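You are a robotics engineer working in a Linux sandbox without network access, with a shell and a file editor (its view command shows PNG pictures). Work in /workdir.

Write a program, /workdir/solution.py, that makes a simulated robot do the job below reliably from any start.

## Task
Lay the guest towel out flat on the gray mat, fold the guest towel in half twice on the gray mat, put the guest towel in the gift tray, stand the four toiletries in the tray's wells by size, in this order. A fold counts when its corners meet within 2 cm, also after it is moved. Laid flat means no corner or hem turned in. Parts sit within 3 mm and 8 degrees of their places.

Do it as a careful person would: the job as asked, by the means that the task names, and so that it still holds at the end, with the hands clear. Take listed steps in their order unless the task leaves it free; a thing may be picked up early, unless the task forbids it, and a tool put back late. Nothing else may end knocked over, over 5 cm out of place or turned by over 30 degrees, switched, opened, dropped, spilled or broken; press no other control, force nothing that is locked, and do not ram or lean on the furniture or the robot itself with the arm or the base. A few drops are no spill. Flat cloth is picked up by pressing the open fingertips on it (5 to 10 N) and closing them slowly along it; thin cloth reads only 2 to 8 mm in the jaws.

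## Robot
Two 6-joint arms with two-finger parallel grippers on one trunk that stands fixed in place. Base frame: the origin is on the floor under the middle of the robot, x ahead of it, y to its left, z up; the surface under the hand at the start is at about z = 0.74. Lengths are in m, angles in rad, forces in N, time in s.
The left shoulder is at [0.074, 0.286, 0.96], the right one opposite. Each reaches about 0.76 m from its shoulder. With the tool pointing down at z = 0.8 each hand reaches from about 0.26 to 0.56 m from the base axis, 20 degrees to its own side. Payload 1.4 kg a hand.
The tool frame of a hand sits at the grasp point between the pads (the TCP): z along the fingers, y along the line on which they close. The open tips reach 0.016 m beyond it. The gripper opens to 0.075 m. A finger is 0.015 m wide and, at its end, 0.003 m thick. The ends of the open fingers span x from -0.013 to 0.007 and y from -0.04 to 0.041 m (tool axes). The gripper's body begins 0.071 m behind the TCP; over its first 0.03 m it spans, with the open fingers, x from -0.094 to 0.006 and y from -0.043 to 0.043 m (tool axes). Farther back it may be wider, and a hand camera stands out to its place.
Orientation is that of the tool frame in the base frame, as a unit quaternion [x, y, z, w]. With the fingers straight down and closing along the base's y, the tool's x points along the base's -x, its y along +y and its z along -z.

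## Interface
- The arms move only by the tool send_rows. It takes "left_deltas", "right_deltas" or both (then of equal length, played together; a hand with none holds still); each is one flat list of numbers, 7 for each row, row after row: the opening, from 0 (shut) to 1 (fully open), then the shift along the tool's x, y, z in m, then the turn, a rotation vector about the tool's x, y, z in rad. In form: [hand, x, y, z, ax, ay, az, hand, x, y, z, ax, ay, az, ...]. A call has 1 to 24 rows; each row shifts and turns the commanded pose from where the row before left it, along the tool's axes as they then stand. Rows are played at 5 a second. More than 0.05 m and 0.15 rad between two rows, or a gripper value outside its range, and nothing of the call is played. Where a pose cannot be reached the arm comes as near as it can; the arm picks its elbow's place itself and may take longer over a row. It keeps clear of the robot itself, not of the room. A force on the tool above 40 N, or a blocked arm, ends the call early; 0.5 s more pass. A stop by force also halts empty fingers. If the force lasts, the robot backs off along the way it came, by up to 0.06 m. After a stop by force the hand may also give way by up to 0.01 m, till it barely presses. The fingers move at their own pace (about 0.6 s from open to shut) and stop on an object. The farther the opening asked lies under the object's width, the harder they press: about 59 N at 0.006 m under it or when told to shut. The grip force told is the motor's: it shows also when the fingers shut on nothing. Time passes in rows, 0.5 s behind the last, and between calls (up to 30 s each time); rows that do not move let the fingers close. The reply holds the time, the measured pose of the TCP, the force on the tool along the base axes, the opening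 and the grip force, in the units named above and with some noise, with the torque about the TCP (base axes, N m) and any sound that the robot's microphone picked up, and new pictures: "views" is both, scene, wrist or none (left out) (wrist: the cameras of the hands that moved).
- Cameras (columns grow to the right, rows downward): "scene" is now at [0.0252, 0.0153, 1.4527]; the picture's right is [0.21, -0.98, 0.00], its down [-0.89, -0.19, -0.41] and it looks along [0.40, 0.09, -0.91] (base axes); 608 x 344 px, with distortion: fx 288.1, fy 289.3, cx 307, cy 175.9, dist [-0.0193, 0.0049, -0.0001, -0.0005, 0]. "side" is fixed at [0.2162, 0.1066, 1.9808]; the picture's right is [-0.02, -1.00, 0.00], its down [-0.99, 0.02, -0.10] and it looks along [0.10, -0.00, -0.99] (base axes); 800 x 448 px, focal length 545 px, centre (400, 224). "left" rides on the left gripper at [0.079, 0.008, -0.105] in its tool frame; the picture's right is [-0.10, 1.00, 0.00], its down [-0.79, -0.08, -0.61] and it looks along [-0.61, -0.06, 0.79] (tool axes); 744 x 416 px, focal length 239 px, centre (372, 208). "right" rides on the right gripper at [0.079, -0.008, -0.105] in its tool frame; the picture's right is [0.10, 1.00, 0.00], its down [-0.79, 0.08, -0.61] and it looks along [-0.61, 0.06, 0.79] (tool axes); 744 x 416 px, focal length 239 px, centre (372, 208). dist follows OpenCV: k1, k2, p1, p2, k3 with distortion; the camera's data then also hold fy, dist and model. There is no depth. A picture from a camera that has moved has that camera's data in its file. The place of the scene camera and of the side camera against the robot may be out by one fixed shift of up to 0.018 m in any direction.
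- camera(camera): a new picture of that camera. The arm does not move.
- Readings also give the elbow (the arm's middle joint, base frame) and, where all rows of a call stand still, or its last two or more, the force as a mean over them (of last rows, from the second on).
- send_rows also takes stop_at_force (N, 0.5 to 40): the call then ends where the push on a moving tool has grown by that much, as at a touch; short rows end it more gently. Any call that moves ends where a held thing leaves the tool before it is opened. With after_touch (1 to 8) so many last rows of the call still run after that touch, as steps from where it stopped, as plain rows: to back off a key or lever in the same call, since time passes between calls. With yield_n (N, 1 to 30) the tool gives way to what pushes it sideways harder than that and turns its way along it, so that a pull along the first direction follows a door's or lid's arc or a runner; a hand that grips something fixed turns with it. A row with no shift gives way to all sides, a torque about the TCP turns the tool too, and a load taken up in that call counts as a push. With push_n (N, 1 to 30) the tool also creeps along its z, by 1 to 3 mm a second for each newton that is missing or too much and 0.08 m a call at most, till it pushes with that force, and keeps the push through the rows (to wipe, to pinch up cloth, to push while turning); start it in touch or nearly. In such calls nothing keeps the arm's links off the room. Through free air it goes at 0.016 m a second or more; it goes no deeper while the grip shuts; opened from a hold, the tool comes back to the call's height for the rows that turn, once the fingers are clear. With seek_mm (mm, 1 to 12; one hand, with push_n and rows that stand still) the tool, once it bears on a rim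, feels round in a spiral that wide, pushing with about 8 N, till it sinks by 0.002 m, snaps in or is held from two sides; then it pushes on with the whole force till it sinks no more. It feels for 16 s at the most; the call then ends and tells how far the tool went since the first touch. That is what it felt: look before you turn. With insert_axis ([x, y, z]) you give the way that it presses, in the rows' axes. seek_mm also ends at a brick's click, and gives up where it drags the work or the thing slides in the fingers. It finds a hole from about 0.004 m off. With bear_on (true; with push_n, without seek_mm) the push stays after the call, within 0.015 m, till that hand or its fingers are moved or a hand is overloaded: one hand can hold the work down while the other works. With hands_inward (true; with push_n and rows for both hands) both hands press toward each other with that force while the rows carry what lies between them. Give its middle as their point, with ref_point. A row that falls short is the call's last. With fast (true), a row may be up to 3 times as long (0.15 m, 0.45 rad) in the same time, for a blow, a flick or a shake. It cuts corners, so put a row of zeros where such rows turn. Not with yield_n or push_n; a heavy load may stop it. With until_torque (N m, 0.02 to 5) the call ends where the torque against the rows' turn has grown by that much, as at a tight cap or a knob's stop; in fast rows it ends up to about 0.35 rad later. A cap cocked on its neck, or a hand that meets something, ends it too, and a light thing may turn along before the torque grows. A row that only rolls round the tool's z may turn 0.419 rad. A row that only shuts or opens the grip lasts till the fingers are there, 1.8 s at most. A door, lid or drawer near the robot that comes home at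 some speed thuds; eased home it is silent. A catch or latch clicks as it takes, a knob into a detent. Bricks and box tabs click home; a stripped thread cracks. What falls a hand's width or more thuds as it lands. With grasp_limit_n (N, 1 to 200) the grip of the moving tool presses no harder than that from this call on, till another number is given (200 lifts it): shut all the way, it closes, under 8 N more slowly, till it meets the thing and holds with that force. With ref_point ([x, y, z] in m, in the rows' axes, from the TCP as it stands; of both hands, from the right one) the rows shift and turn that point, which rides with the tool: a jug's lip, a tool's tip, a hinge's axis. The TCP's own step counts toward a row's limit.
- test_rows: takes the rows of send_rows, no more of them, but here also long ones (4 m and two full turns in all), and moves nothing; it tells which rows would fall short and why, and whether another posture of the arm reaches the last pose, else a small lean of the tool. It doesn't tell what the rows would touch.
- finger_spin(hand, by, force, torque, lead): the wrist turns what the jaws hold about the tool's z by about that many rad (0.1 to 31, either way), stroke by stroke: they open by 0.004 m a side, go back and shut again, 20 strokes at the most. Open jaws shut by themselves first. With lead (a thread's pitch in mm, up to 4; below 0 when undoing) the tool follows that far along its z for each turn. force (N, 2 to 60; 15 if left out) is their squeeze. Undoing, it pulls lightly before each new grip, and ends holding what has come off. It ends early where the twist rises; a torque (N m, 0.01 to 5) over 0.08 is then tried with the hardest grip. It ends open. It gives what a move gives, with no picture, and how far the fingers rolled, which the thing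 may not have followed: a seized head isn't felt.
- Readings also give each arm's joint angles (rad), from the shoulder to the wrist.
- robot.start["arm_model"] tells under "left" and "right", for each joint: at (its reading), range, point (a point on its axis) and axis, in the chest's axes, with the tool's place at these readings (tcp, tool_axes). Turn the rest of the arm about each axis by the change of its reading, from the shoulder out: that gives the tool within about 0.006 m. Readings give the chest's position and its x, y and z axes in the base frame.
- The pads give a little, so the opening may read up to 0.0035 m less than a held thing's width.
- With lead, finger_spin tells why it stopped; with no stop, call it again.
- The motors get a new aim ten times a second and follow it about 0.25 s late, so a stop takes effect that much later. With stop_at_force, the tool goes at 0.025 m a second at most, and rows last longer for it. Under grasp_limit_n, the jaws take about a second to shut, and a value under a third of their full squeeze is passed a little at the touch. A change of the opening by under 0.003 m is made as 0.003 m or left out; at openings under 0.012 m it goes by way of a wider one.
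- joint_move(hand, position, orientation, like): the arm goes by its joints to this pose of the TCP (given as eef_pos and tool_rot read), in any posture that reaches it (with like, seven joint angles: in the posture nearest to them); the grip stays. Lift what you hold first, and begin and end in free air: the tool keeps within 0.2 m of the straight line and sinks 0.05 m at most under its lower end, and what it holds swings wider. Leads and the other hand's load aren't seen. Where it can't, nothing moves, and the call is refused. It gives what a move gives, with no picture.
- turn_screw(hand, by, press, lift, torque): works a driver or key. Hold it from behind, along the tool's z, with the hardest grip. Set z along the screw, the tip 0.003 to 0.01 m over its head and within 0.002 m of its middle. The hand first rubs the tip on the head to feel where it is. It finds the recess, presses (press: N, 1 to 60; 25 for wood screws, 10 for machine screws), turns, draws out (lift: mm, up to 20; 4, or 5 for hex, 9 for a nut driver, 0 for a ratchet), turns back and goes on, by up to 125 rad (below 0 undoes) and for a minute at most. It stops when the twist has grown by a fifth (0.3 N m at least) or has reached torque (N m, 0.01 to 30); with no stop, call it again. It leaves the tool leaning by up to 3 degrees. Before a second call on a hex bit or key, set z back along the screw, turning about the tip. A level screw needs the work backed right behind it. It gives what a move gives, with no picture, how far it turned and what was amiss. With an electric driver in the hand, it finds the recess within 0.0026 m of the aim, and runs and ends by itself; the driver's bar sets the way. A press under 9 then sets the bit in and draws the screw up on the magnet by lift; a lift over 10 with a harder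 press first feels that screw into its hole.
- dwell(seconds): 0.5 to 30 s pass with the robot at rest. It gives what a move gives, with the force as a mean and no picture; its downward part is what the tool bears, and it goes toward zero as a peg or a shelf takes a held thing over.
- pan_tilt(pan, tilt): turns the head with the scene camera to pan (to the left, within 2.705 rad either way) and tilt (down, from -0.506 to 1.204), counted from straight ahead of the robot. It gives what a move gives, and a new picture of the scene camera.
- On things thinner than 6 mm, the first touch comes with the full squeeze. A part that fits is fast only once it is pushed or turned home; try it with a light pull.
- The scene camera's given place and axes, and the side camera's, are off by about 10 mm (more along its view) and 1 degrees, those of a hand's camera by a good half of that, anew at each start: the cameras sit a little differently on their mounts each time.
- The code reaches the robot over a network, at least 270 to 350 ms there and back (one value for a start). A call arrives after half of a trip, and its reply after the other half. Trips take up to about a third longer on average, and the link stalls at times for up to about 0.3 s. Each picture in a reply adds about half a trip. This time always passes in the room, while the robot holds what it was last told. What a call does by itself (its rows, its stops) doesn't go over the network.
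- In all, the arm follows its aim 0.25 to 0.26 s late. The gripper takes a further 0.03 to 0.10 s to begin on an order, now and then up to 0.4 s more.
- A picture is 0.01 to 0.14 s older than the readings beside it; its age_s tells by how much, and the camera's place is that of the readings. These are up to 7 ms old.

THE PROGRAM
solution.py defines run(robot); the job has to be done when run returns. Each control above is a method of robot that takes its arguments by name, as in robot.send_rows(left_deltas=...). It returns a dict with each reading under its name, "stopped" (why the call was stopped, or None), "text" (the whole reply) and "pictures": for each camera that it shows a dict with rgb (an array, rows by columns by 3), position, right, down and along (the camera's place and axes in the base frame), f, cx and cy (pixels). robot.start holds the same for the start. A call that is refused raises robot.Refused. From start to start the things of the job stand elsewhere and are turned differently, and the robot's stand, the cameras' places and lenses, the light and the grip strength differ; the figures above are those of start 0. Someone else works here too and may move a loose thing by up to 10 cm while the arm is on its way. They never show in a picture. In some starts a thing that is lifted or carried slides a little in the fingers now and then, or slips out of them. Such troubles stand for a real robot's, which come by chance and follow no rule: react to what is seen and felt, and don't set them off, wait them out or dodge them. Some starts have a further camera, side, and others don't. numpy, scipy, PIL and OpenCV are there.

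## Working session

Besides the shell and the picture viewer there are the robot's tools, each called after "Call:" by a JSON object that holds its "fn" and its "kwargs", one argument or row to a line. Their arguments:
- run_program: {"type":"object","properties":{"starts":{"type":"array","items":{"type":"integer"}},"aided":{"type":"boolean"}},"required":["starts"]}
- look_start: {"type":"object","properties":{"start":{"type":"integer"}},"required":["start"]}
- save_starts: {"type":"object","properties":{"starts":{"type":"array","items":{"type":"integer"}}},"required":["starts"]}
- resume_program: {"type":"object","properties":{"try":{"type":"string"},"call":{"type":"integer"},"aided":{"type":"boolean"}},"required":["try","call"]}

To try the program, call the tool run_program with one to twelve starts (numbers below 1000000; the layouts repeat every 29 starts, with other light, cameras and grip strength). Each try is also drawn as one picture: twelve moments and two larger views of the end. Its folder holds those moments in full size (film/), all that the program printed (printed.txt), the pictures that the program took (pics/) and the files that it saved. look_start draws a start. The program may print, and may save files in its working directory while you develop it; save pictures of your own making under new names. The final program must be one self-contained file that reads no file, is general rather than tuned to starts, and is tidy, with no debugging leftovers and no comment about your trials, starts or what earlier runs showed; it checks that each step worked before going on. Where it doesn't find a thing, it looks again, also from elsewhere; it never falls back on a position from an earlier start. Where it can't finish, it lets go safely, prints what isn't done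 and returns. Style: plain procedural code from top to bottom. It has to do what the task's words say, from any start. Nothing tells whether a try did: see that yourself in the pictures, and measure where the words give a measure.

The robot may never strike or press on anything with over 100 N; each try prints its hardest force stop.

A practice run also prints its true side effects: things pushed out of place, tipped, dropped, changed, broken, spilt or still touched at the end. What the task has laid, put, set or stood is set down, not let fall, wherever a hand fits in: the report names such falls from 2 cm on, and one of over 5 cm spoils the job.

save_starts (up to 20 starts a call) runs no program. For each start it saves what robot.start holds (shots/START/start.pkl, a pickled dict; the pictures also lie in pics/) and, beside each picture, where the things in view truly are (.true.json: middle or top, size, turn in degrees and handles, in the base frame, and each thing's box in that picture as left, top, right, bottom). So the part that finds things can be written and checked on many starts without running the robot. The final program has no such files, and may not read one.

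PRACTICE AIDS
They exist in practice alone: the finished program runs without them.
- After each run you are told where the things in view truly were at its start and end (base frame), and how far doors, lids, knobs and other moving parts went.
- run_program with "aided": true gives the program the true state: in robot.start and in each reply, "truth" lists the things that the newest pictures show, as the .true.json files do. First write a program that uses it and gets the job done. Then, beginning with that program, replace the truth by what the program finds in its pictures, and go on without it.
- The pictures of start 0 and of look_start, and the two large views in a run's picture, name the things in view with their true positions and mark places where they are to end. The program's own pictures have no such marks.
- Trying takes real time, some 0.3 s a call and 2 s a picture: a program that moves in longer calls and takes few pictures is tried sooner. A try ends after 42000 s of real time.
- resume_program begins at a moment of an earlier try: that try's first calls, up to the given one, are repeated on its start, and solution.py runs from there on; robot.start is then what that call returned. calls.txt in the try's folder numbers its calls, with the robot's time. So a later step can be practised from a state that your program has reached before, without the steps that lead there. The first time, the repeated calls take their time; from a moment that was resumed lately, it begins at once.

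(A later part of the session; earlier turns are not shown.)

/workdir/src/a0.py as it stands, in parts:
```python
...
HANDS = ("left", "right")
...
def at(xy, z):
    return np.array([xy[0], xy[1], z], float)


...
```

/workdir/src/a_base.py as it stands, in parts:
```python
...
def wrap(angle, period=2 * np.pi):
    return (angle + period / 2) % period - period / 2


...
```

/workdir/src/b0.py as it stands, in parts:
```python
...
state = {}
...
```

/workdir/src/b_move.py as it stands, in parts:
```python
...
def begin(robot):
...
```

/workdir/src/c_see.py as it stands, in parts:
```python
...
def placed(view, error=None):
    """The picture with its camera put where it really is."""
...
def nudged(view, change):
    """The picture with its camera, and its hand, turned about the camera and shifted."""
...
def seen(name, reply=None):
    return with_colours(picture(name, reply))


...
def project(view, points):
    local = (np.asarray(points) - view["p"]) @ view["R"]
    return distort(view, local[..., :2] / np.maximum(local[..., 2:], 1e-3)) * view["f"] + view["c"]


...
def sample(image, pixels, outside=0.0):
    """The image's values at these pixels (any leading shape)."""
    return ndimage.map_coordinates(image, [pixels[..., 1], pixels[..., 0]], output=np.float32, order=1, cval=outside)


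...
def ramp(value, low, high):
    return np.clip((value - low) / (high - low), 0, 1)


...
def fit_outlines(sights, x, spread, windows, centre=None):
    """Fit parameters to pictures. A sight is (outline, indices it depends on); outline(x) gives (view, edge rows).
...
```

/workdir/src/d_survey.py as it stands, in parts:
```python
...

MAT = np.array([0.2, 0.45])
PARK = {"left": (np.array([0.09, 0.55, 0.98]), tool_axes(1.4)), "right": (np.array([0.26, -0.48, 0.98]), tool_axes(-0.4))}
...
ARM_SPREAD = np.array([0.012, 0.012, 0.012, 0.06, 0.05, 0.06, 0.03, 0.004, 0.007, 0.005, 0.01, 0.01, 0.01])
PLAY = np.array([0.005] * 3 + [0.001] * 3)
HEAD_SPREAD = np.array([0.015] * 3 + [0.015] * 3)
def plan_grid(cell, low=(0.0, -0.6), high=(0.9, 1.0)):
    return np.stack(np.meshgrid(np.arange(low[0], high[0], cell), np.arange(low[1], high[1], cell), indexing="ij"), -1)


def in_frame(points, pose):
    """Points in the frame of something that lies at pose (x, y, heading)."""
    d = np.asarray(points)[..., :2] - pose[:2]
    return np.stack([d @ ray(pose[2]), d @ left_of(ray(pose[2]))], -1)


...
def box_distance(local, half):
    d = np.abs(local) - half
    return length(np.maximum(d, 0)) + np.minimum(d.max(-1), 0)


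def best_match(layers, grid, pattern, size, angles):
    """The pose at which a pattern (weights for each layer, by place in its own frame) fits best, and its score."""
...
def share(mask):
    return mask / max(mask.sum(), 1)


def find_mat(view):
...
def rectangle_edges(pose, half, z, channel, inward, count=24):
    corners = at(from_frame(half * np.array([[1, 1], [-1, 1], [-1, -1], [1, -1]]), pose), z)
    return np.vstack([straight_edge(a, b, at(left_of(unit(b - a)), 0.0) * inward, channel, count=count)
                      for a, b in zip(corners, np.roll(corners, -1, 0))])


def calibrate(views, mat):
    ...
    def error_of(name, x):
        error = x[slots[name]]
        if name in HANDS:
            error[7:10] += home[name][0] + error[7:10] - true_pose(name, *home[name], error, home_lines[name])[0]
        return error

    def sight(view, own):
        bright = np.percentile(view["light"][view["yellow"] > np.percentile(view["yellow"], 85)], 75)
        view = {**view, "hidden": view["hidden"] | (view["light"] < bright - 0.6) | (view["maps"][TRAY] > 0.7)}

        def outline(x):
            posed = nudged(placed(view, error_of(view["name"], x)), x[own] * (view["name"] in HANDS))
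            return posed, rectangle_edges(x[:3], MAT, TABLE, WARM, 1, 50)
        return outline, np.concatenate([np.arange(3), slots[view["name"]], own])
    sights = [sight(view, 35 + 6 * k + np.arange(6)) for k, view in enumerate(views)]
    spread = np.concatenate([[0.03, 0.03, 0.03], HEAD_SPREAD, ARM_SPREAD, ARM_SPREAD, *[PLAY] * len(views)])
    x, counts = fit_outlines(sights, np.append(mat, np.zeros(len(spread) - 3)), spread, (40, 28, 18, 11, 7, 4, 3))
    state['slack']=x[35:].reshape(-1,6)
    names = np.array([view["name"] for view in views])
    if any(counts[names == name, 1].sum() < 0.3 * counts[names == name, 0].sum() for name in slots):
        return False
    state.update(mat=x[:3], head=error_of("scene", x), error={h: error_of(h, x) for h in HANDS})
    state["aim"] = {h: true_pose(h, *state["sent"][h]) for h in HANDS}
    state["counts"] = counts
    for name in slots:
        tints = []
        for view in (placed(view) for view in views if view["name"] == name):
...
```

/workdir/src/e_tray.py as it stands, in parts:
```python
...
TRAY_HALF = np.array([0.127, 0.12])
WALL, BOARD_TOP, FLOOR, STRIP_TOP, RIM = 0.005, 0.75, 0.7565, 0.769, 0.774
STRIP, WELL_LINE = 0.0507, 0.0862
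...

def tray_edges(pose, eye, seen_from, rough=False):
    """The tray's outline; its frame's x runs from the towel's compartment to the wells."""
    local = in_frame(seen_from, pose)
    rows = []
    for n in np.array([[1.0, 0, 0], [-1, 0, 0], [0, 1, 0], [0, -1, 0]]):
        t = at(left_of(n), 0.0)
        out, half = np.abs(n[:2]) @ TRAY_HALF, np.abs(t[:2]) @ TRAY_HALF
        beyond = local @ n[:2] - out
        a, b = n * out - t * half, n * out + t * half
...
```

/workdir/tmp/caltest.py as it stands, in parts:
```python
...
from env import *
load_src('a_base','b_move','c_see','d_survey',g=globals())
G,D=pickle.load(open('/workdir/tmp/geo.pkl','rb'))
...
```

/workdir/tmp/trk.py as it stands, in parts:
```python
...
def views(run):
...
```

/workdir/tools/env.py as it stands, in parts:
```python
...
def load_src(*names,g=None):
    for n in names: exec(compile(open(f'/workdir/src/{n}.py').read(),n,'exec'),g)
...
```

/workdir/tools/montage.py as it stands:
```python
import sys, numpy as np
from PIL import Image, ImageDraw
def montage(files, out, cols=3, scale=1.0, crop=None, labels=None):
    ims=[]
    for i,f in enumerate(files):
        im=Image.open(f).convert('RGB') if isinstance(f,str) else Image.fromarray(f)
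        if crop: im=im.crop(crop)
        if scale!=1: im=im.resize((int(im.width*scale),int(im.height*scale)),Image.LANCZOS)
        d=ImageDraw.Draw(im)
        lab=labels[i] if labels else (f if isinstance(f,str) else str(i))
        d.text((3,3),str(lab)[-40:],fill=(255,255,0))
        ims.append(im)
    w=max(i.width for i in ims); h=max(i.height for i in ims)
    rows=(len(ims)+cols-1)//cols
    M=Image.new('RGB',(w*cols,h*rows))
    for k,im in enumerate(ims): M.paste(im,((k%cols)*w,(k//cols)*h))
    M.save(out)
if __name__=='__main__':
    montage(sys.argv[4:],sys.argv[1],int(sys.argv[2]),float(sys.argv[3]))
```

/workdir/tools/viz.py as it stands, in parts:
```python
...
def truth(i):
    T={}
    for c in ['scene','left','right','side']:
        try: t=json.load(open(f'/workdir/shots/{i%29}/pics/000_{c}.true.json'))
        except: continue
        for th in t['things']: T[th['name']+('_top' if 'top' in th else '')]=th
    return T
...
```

```bash
cd /workdir; python3 - <<'E'
s=open('src/e_tray.py').read()
s=s.replace("def tray_edges(pose, eye, seen_from, rough=False):","def tray_edges(pose, seen_from, rough=False):")
s+='''
def fit_tray(view, pose, windows=(4, 3, 2), spread=(0.02, 0.02, 0.1)):
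    pose, counts = fit_outlines([(lambda x: (view, tray_edges(x, view["p"])), range(3))], pose, spread, windows)
    return pose, counts[0]


def find_tray(view):
    grid = plan_grid(0.006, (0.1, -0.5), (0.85, 0.8))
    brown = sample(view["maps"][TRAY], project(view, at(grid, RIM - 0.005)))
    brown *= box_distance(in_frame(grid, state["mat"]), MAT) < 0.12

    def pattern(local):
        d = box_distance(local, TRAY_HALF)
        return [0.5 * share(d < 0) + 0.5 * share((d < 0) & (d > -0.02)) - share((d > 0) & (d < 0.02))]
    rough, score = best_match([brown], grid, pattern, 0.2, np.radians(np.arange(0, 90, 3)))
    if score < 0.4:
        return None
    fits = [fit_tray(view, rough + [0, 0, k * np.pi / 2], (6, 4, 3, 2)) for k in range(4)]
    pose, counts = max(fits, key=lambda fit: fit[1][1] / max(fit[1][0], 1))
    state['tray_scores']=[round(f[1][1]/f[1][0],2) for f in fits]
    return pose if counts[1] > 0.3 * counts[0] else None


def find_board(view, tray):
    grid = plan_grid(0.005, (0.05, -0.5), (0.85, 0.8))
    pixels = project(view, at(grid, BOARD_TOP))
    light = sample(view["light"], pixels)
    on_mat = box_distance(in_frame(grid, state["mat"]), MAT) < 0
    bright = np.percentile(light[on_mat], 75)
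    dark = ramp(bright - light, 0.3, 0.55) - 0.5
    dark *= (box_distance(in_frame(grid, tray), TRAY_HALF) > 0.01) & (box_distance(in_frame(grid, state["mat"]), MAT) < 0.02)

    def pattern(local):
        d = box_distance(local, BOARD_HALF)
        return [share((d < 0) & (d > -0.03)) + share(d < 0) - share((d > 0) & (d < 0.015))]
    pose, score = best_match([dark.astype(np.float32)], grid, pattern, 0.24, state["mat"][2] + np.radians(np.arange(-15, 16, 3)))
    return pose if score > 0.15 else None

'''
s=s.replace("WALL, BOARD_TOP","BOARD_HALF = np.array([0.165, 0.135])\nWALL, BOARD_TOP")
open('src/e_tray.py','w').write(s)
s=open('src/d_survey.py').read()
s=s.replace("MAT = np.array([0.2, 0.45])","MAT, MAT_TOP = np.array([0.2, 0.45]), 0.7413")
old=s[s.index('    def sight(view, own):'):s.index('    names = np.array')]
new='''    def sights(with_tray):
        found = []
        for k, view in enumerate(views):
            own = 38 + 6 * k + np.arange(6)
            used = np.concatenate([np.arange(3), slots[view["name"]], own, [35, 36, 37]])
            bright = np.percentile(view["light"][view["yellow"] > np.percentile(view["yellow"], 85)], 75)
            shaded = view["hidden"] | (view["light"] < bright - 0.6) | (view["maps"][TRAY] > 0.7)

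            def posed(x, view=view, own=own):
                return nudged(placed(view, error_of(view["name"], x)), x[own] * (view["name"] in HANDS))
            found.append((lambda x, posed=posed, shaded=shaded: (
                {**posed(x), "hidden": shaded}, rectangle_edges(x[:3], MAT, MAT_TOP, WARM, 1, 50)), used))
            if with_tray:
                found.append((lambda x, posed=posed, eye=posed(x)["p"]: (posed(x), tray_edges(x[35:38], eye)[::2]), used))
        return found
    spread = np.concatenate([[0.03] * 3, HEAD_SPREAD, ARM_SPREAD, ARM_SPREAD, [0.03] * 3, *[PLAY] * len(views)])
    x = np.append(mat, np.zeros(len(spread) - 3))
    centre = x.copy()
    x, counts = fit_outlines(sights(False), x, spread, (40, 28, 18, 11, 7, 4))
    state["mat"] = x[:3]
    tray = find_tray(placed(views[0], error_of("scene", x)))
    if tray is not None:
        x[35:38] = centre[35:38] = tray
        x = fit_outlines(sights(True), x, spread, (5, 4, 3), centre)[0]
    state['slack']=x[38:].reshape(-1,6); state['caltray']=x[35:38]
'''
s=s.replace(old,new)
open('src/d_survey.py','w').write(s)
E
sed -i "s/'d_survey',g/'d_survey','e_tray',g/; s/geo.pkl/geo2.pkl/" tmp/caltest.py; python3 tmp/caltest.py | cut -c1-170 | grep -v '^ *\['
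cat > tmp/traytest.py <<'E'
import sys,time; sys.path.insert(0,'/workdir/tools')
from env import *
load_src('a_base','b_move','c_see','d_survey','e_tray',g=globals())
for i in range(40):
    class Rb: start=pickle.load(open(f'/workdir/shots/{i}/start.pkl','rb'))
    begin(Rb); v=seen('scene'); T=viz.truth(i); mat=find_mat(v)
    if mat is None: print(i,'no mat'); continue
    state['mat']=mat; tr=find_tray(v); m=T['gray mat_top']['top']; t=T['gift tray']; d=mat[:2]-m[:2]
    if tr is None: print(i,'no tray',state['tray_scores']); continue
    b=find_board(v,tr)
    print(i,'mat',d.round(3),round(mat[2],3),'tray',(tr[:2]-t['centre'][:2]-d).round(3),round(np.degrees(wrap(tr[2]-np.radians(t['yaw']))),1),np.sort(state['tray_scores'])[2:],'board',None if b is None else ((b[:2]-T['black prep board']['centre'][:2]-d).round(3),round(np.degrees(b[2])),T['black prep board']['yaw']))
E
python3 tmp/traytest.py
```

```text
005_start1 [0.371, 0.19, 0.74] [0.376 0.16  0.   ] True [ 0.3689  0.1876 -0.0005] 0.07630109786987305 2.0529379844665527
left [-0.1 -0.1 -0.   0.5 -1.1  1.7  0.9] [ 0.001  -0.0052  0.002  -0.0005 -0.0036 -0.0018]
   mean [-1.5 -2.4  0.1 -0.2  0.5  0.3] sd [1.  1.  0.6 0.2 0.3 0.4]
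right [-0.  -0.2  0.2  3.  -0.5  1.5  1.5] [ 0.0142 -0.0048  0.0023 -0.0027 -0.002   0.0005]
   mean [-1.2 -1.   0.3  0.2  0.3 -0.1] sd [1.2 1.5 0.9 0.4 0.3 0.3]
005_start15 [0.471, 0.34, 0.74] [0.488 0.32  0.   ] True [0.4728 0.3359 0.0028] 0.0814809799194336 2.0311553478240967
left [ 0.1 -0.4  0.6 -4.6 -0.  -0.1  0.4] [-0.0139 -0.0019  0.0057  0.0005  0.0001 -0.0012]
   mean [ 2.8 -3.6 -0.6  0.2  0.3  0.2] sd [1.8 1.1 1.1 0.1 0.4 0.2]
right [-0.2  0.2 -0.3 -4.  -0.9  4.6 -0.7] [-0.0144 -0.0092  0.0002  0.0009  0.0005  0.0101]
   mean [ 5.6 -2.2  1.9  0.3 -0.   0.5] sd [4.4 4.4 5.2 0.8 0.9 0.3]
005_start25 [0.371, 0.24, 0.74] [0.384 0.216 0.   ] True [ 0.3718  0.237  -0.0023] 0.08011078834533691 1.9648396968841553
left [ 0.1 -0.  -0.2  0.3  0.6 -2.5  0.9] [ 0.0022  0.0009  0.0032 -0.0056  0.0052 -0.0016]
   mean [ 1.6 -2.2 -1.2 -0.3 -0.2 -0.2] sd [1.2 1.2 1.  0.3 0.2 0.2]
right [ 0.3 -0.3 -0.1 -1.8  0.9 -4.4  1.2] [-0.0068 -0.0002  0.004  -0.0003 -0.0114 -0.0008]
   mean [ 1.7 -1.7  0.4  0.1  0.7 -0.3] sd [0.8 0.8 1.  0.2 0.1 0.3]
0 mat [-0.003 -0.022] 0.0 tray [ 0.001 -0.001] 0.5 [0.47 0.89] board (array([-0.003,  0.652]), -12, -90.0)
1 no mat
2 mat [0.003 0.008] 0.0 tray [-0.01  -0.004] -1.3 [0.32 0.54] board (array([0.034, 0.15 ]), -12, -93.0)
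3 mat [0.003 0.024] 0.0 tray [-0.013  0.002] -0.5 [0.32 0.39] board (array([-0.072,  0.615]), 9, -87.0)
4 mat [ 0.005 -0.04 ] 0.035 tray [-0.004  0.014] 0.9 [0.36 0.67] board (array([0.024, 0.625]), 11, -90.0)
5 no mat
6 mat [-0.015  0.008] 0.0 tray [0.004 0.013] 0.1 [0.42 0.68] board (array([0.014, 0.197]), 6, -90.0)
7 mat [-0.011  0.026] 0.0 tray [-0.002 -0.002] 1.1 [0.48 0.84] board (array([0.005, 0.649]), -9, -90.0)
8 no mat
9 no mat
10 no mat
11 no mat
12 mat [ 0.023 -0.006] 0.0 tray [-0.009  0.002] 0.4 [0.44 0.72] board (array([0.028, 0.685]), 15, -90.0)
13 no mat
14 mat [ 0.011 -0.002] 0.0 tray [-0.002  0.004] 0.2 [0.45 0.71] board (array([-0.002, -0.003]), 0, -90.0)
15 mat [ 0.017 -0.02 ] 0.0 tray [-0.008  0.002] 0.3 [0.41 0.69] board (array([-0.003, -0.   ]), 0, -90.0)
16 mat [ 0.019 -0.004] 0.0 tray [-0.005  0.009] -1.3 [0.45 0.82] board (array([-0.011,  0.012]), 0, -88.0)
17 mat [0.009 0.008] 0.0 tray [0.006 0.014] 0.3 [0.49 0.75] board (array([0.172, 0.235]), -3, -90.0)Traceback (most recent call last):
  File "/workdir/tmp/traytest.py", line 9, in <module>
    if tr is None: print(i,'no tray',state['tray_scores']); continue
                                     ~~~~~^^^^^^^^^^^^^^^
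KeyError: 'tray_scores'
```

```bash
cd /workdir; ls -la . src tools tmp runs 2>/dev/null | head -120
```

```text
.:
total 60
drwxr-xr-x  9 agent agent  4096 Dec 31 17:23 .
drwxr-xr-x 22 root  root   4096 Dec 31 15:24 ..
drwxr-xr-x  2 agent agent  4096 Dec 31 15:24 pics
drwxr-xr-x 18 agent agent  4096 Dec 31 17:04 runs
drwxr-xr-x 42 agent agent  4096 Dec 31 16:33 shots
-rw-r--r--  1 agent agent 18315 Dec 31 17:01 solution.py
drwxr-xr-x  3 agent agent  4096 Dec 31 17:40 src
drwxr-xr-x  3 agent agent  4096 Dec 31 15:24 start0
drwxr-xr-x 14 agent agent  4096 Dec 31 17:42 tmp
drwxr-xr-x  2 agent agent  4096 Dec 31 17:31 tools

runs:
total 72
drwxr-xr-x 18 agent agent 4096 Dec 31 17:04 .
drwxr-xr-x  9 agent agent 4096 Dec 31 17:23 ..
drwxr-xr-x  4 agent agent 4096 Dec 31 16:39 003_start0
drwxr-xr-x  4 agent agent 4096 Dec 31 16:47 004_start0
drwxr-xr-x  4 agent agent 4096 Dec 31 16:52 004_start29
drwxr-xr-x  4 agent agent 4096 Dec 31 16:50 004_start58
drwxr-xr-x  4 agent agent 4096 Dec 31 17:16 005_start0
drwxr-xr-x  4 agent agent 4096 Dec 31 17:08 005_start1
drwxr-xr-x  4 agent agent 4096 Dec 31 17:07 005_start15
drwxr-xr-x  4 agent agent 4096 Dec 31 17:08 005_start25
drwxr-xr-x  4 agent agent 4096 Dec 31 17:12 005_start29
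drwxr-xr-x  4 agent agent 4096 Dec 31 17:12 005_start36
drwxr-xr-x  4 agent agent 4096 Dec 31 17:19 005_start38
drwxr-xr-x  4 agent agent 4096 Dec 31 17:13 005_start58
drwxr-xr-x  4 agent agent 4096 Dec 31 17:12 005_start65
drwxr-xr-x  4 agent agent 4096 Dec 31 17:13 005_start67
drwxr-xr-x  4 agent agent 4096 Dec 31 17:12 005_start7
drwxr-xr-x  4 agent agent 4096 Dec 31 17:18 005_start9

src:
total 76
drwxr-xr-x 3 agent agent  4096 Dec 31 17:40 .
drwxr-xr-x 9 agent agent  4096 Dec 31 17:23 ..
-rw-r--r-- 1 agent agent  2790 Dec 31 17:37 a0.py
-rw-r--r-- 1 agent agent  4642 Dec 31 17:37 a_base.py
-rw-r--r-- 1 agent agent  5953 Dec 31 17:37 b0.py
-rw-r--r-- 1 agent agent  4704 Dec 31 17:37 b_move.py
-rw-r--r-- 1 agent agent 10563 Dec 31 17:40 c_see.py
-rw-r--r-- 1 agent agent  7074 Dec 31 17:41 d_survey.py
-rw-r--r-- 1 agent agent  2301 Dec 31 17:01 dev.py
-rw-r--r-- 1 agent agent  3969 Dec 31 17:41 e_tray.py
drwxr-xr-x 2 agent agent  4096 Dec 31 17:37 old
-rw-r--r-- 1 agent agent  7271 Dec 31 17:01 x1.py

tmp:
total 5456
drwxr-xr-x 14 agent agent    4096 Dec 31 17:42 .
drwxr-xr-x  9 agent agent    4096 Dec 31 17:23 ..
-rw-r--r--  1 agent agent  426427 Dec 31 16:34 a.png
-rw-r--r--  1 agent agent    1875 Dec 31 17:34 armfit.py
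-rw-r--r--  1 agent agent    1876 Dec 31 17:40 armfit2.py
-rw-r--r--  1 agent agent  669528 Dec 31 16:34 b.png
-rw-r--r--  1 agent agent    1467 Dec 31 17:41 caltest.py
-rw-r--r--  1 agent agent     482 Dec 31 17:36 col.py
drwxr-xr-x  3 agent agent    4096 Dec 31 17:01 fake_start0
drwxr-xr-x  3 agent agent    4096 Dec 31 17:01 fake_start1
drwxr-xr-x  3 agent agent    4096 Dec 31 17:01 fake_start15
drwxr-xr-x  3 agent agent    4096 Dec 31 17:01 fake_start25
drwxr-xr-x  3 agent agent    4096 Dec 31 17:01 fake_start29
drwxr-xr-x  3 agent agent    4096 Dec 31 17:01 fake_start36
drwxr-xr-x  3 agent agent    4096 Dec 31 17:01 fake_start38
drwxr-xr-x  3 agent agent    4096 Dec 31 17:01 fake_start58
drwxr-xr-x  3 agent agent    4096 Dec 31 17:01 fake_start65
drwxr-xr-x  3 agent agent    4096 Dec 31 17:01 fake_start67
drwxr-xr-x  3 agent agent    4096 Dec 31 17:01 fake_start7
drwxr-xr-x  3 agent agent    4096 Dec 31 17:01 fake_start9
-rw-r--r--  1 agent agent  348163 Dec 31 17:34 geo.pkl
-rw-r--r--  1 agent agent    1985 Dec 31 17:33 geo.py
-rw-r--r--  1 agent agent  328126 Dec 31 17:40 geo2.pkl
-rw-r--r--  1 agent agent    1555 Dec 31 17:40 intr.py
-rw-r--r--  1 agent agent    1588 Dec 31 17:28 lay.py
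-rw-r--r--  1 agent agent  873924 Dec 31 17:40 m.png
-rw-r--r--  1 agent agent 2812710 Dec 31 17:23 m2.png
-rw-r--r--  1 agent agent    1172 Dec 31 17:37 matsize.py
-rw-r--r--  1 agent agent    1041 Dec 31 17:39 res.py
-rw-r--r--  1 agent agent    1740 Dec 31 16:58 tips.py
-rw-r--r--  1 agent agent     858 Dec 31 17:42 traytest.py
-rw-r--r--  1 agent agent    6084 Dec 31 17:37 trk.py

tools:
total 32
drwxr-xr-x 2 agent agent 4096 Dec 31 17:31 .
drwxr-xr-x 9 agent agent 4096 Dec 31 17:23 ..
-rw-r--r-- 1 agent agent 1423 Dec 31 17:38 env.py
-rw-r--r-- 1 agent agent 2244 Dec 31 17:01 fake.py
-rw-r--r-- 1 agent agent 1542 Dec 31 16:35 kin.py
-rw-r--r-- 1 agent agent 3690 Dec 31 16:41 lib0.py
-rw-r--r-- 1 agent agent  878 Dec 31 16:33 montage.py
-rw-r--r-- 1 agent agent 2023 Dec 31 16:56 viz.py
```

```bash
cd /workdir; cat src/a_base.py src/b_move.py
```

```text
import numpy as np
import cv2
from scipy import ndimage
from scipy.spatial.transform import Rotation

HANDS = ("left", "right")
SIDE = {"left": 1.0, "right": -1.0}
UP = np.array([0.0, 0.0, 1.0])
JAW = 0.075
TIP = 0.016
TABLE = 0.74

state = {}


def unit(v):
    v = np.asarray(v, float)
    return v / np.maximum(np.linalg.norm(v, axis=-1, keepdims=True), 1e-12)


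def length(v):
    return np.linalg.norm(v, axis=-1)


def turn(vector):
    return cv2.Rodrigues(np.asarray(vector, float))[0]


def turn_vector(matrix):
    return Rotation.from_matrix(matrix).as_rotvec()


def wrap(angle, period=2 * np.pi):
    return (angle + period / 2) % period - period / 2


def heading(v):
    return float(np.arctan2(v[1], v[0]))


def ray(angle):
    return np.stack([np.cos(angle), np.sin(angle)], -1)


def left_of(v):
    return np.asarray(v)[..., 1::-1] * [-1, 1]


def at(xy, z):
    xy = np.asarray(xy, float)[..., :2]
    return np.concatenate([xy, np.zeros_like(xy[..., :1]) + np.asarray(z)[..., None]], -1)


# ---------------------------------------------------------------- the arms

LOW = np.array([-2.58, -1.535, 0.035, -1.535, 0.035, -2.059])
HIGH = np.array([3.02, 2.059, 3.054, 1.535, 3.106, 2.059])
UPPER_ARM, FOREARM, CROOK = 0.264, np.hypot(0.245, 0.06), np.arctan2(0.06, 0.245)
WRIST = np.array([-0.044, 0.0, -0.1664])


def arm_base(hand):
    return np.array([0.06, 0.3 * SIDE[hand]])


def bearing(hand, p):
    return heading(np.asarray(p)[:2] - arm_base(hand))


def tool_axes(yaw, tilt=0.0, toward=0.0):
    """Fingers down, turned by yaw, then leaned so that they point toward a heading."""
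    lean = turn(np.array([np.sin(toward), -np.cos(toward), 0.0]) * tilt)
    return lean @ turn(UP * yaw) @ np.diag([-1.0, 1.0, -1.0])


def joint_angles(hand, p, R):
    """Joint angles for tool poses (any leading shape), and the arm's spare length."""
    wrist = p + R @ WRIST
    d = wrist[..., :2] - arm_base(hand)
    azimuth = np.arctan2(d[..., 1], d[..., 0])
    out = at(ray(azimuth), 0.0)
    across = at(left_of(out), 0.0)
    z = R[..., 2]
    pitch = np.arctan2((z * out).sum(-1), z[..., 2]) % (2 * np.pi)
    hinge = out * np.cos(pitch)[..., None] - UP * np.sin(pitch)[..., None]
    swing = np.arcsin(np.clip((z * across).sum(-1), -1, 1))
    roll = np.arctan2(-(hinge * R[..., 1]).sum(-1), (hinge * R[..., 0]).sum(-1))
    r = length(d) - 0.02 - 0.074 * np.sin(pitch)
    h = wrist[..., 2] - 0.96 - 0.074 * np.cos(pitch)
    span = np.hypot(r, h)
    bend = np.arccos(np.clip((span ** 2 - UPPER_ARM ** 2 - FOREARM ** 2) / (2 * UPPER_ARM * FOREARM), -1, 1))
    shoulder = np.arctan2(r, h) - np.arctan2(FOREARM * np.sin(bend), UPPER_ARM + FOREARM * np.cos(bend))
    elbow = bend + CROOK
    s = SIDE[hand]
    q = np.stack([-s * azimuth, shoulder, elbow, pitch - shoulder - elbow, np.pi / 2 + s * swing, -s * roll], -1)
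    return q, UPPER_ARM + FOREARM - span


def reach_margin(hand, p, R):
    """How far inside its limits the arm is at these poses, in rad; below zero is out of reach."""
    q, spare = joint_angles(hand, p, R)
    return np.minimum(np.minimum(q - LOW, HIGH - q).min(-1), spare * 10)


def joint_lines(hand, p, R):
    """Each joint's axis, a point on it, and the lever at which the hand's weight bends it."""
    q = joint_angles(hand, p, R)[0]
    out = at(ray(-SIDE[hand] * q[0]), 0.0)
    across = at(left_of(out), 0.0)
    pitches = np.array([np.pi / 2, q[1], q[1] + q[2] - CROOK, q[1:4].sum(), q[1:4].sum() + np.pi / 2])
    links = np.outer(np.sin(pitches), out) + np.outer(np.cos(pitches), UP)
    points = at(arm_base(hand), 0.96) + np.cumsum(links * [[0.02], [UPPER_ARM], [FOREARM], [0.074], [0]], 0)
    points = np.vstack([at(arm_base(hand), 0.96), points])
    levers = (points[5] + 0.05 * R[:, 2] - points) @ out * [0, 1, 1, 1, 0, 0]
    return [UP, across, across, across, links[4], R[:, 2]], points, levers


def true_pose(hand, p, R, error=None, lines=None):
    """Where the tool really is at a reading; error holds six joint offsets, a sag and a shift."""
    error = state["error"][hand] if error is None else error
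    axes, points, levers = lines or joint_lines(hand, p, R)
    for k in range(5, -1, -1):
        bent = turn(axes[k] * (error[k] + error[6] * levers[k]))
        p, R = points[k] + bent @ (p - points[k]), bent @ R
    return p + error[7:10], R


def reading_for(hand, p, R):
    """The reading at which the tool really is at this pose."""
    read_p, read_R = p, R
    for _ in range(4):
        got_p, got_R = true_pose(hand, read_p, read_R)
        read_p, read_R = read_p + p - got_p, turn(turn_vector(R @ got_R.T)) @ read_R
    return read_p, read_R


# ---------------------------------------------------------------- moving

def reading(hand, reply=None):
    reply = reply or state["reply"]
    return np.array(reply[hand + "_eef_pos"]), Rotation.from_quat(reply[hand + "_tool_rot"]).as_matrix()


def measured(hand):
    return true_pose(hand, *reading(hand))


def fingertip(hand):
    p, R = measured(hand)
    return p + R[:, 2] * TIP


def grip_width(hand):
    return state["reply"][hand + "_grip_width"]


def begin(robot):
    state.clear()
    state.update(robot=robot, reply=robot.start, head=np.zeros(6), cast={})
    state["error"] = {h: np.zeros(13) for h in HANDS}
    state["mount"] = {h: np.zeros(3) for h in HANDS}
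    state["sent"] = {h: reading(h) for h in HANDS}
    state["aim"] = {h: reading(h) for h in HANDS}
    state["jaw"] = {h: min(grip_width(h), JAW) for h in HANDS}


def step(p=None, R=None, jaw=None, rows=1):
    """One leg of a path; what is left out stays as it was."""
    return p, R, jaw, rows


def move(paths, speed=0.045, views=None, **options):
    """Play paths of equally many legs, one for each hand that moves; speed is in m a row."""
    fast = speed > 0.045
    spin = 0.33 if fast else 0.125
    poses = {h: [(*state["aim"][h], state["jaw"][h])] for h in paths}
    for legs in zip(*paths.values()):
        ends, count = {}, 1
        for hand, (p, R, jaw, rows) in zip(paths, legs):
            p0, R0, jaw0 = poses[hand][-1]
            shift = np.zeros(3) if p is None else np.asarray(p, float) - p0
            twist = np.zeros(3) if R is None else turn_vector(R0.T @ R)
            ends[hand] = shift, twist, 0.0 if jaw is None else jaw - jaw0
            count = max(count, rows, int(np.ceil(max(length(shift) / speed, length(twist) / spin) - 1e-6)))
        for hand, (shift, twist, widen) in ends.items():
            p0, R0, jaw0 = poses[hand][-1]
            poses[hand] += [(p0 + shift * t, R0 @ turn(twist * t), jaw0 + widen * t)
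                            for t in np.arange(1, count + 1) / count]
    total = len(next(iter(poses.values()))) - 1
    for first in range(0, total, 24):
        last = min(first + 24, total)
        call, sent = dict(options), {}
        for hand, track in poses.items():
            rows, sent[hand] = [], [state["sent"][hand]]
            for before, (p, R, jaw) in zip(track[first:last], track[first + 1:last + 1]):
                p0, R0 = sent[hand][-1]
                still = length(p - before[0]) < 1e-9 and np.abs(R - before[1]).max() < 1e-9
                p1, R1 = (p0, R0) if still else reading_for(hand, p, R)
                shift, twist = R0.T @ (p1 - p0), turn_vector(R0.T @ R1) * (not still)
                scale = 1 / max(1, length(shift) / (0.149 if fast else 0.0495), length(twist) / (0.44 if fast else 0.148))
                rows += [np.clip(jaw / JAW, 0, 1), *shift * scale, *twist * scale]
                sent[hand].append((p0 + R0 @ shift * scale, R0 @ turn(twist * scale)))
            call[hand + "_deltas"] = [float(v) for v in rows]
        if fast:
            call["fast"] = True
        if views and last == total:
            call["views"] = views
        reply = state["reply"] = state["robot"].send_rows(**call)
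        for hand, track in poses.items():
            state["sent"][hand] = sent[hand][-1]
            state["aim"][hand], state["jaw"][hand] = track[last][:2], track[last][2]
            if reply["stopped"] or "push_n" in options:
                p, R = reading(hand)
                row = np.argmin([length(q - p) + 0.1 * length(turn_vector(R.T @ Q)) - 1e-6 * k
                                 for k, (q, Q) in enumerate(sent[hand])])
                state["sent"][hand] = p, sent[hand][row][1]
                state["aim"][hand] = true_pose(hand, *state["sent"][hand])
                state["jaw"][hand] = track[first + max(row, 1)][2]
        if reply["stopped"]:
            break
    return reply


def settle(goals, within=0.0015, tries=3, views=None):
    """Lead the soft arms onto their goals (position and axes) by aiming past them."""
    for attempt in range(tries):
        paths = {}
        for hand, (p, R) in goals.items():
            now_p, now_R = measured(hand)
            twist = turn_vector(R @ now_R.T)
            if length(p - now_p) > within or length(twist) > 0.02:
                aim_p, aim_R = state["aim"][hand]
                shift = (p - now_p) * min(1.0, 0.02 / max(length(p - now_p), 1e-9))
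                twist *= min(0.7, 0.06 / max(length(twist), 1e-9))
                paths[hand] = [step(aim_p + shift, turn(twist) @ aim_R)]
        if not paths:
            break
        move(paths)
    if views:
        move({hand: [step()] for hand in goals}, views=views)
```

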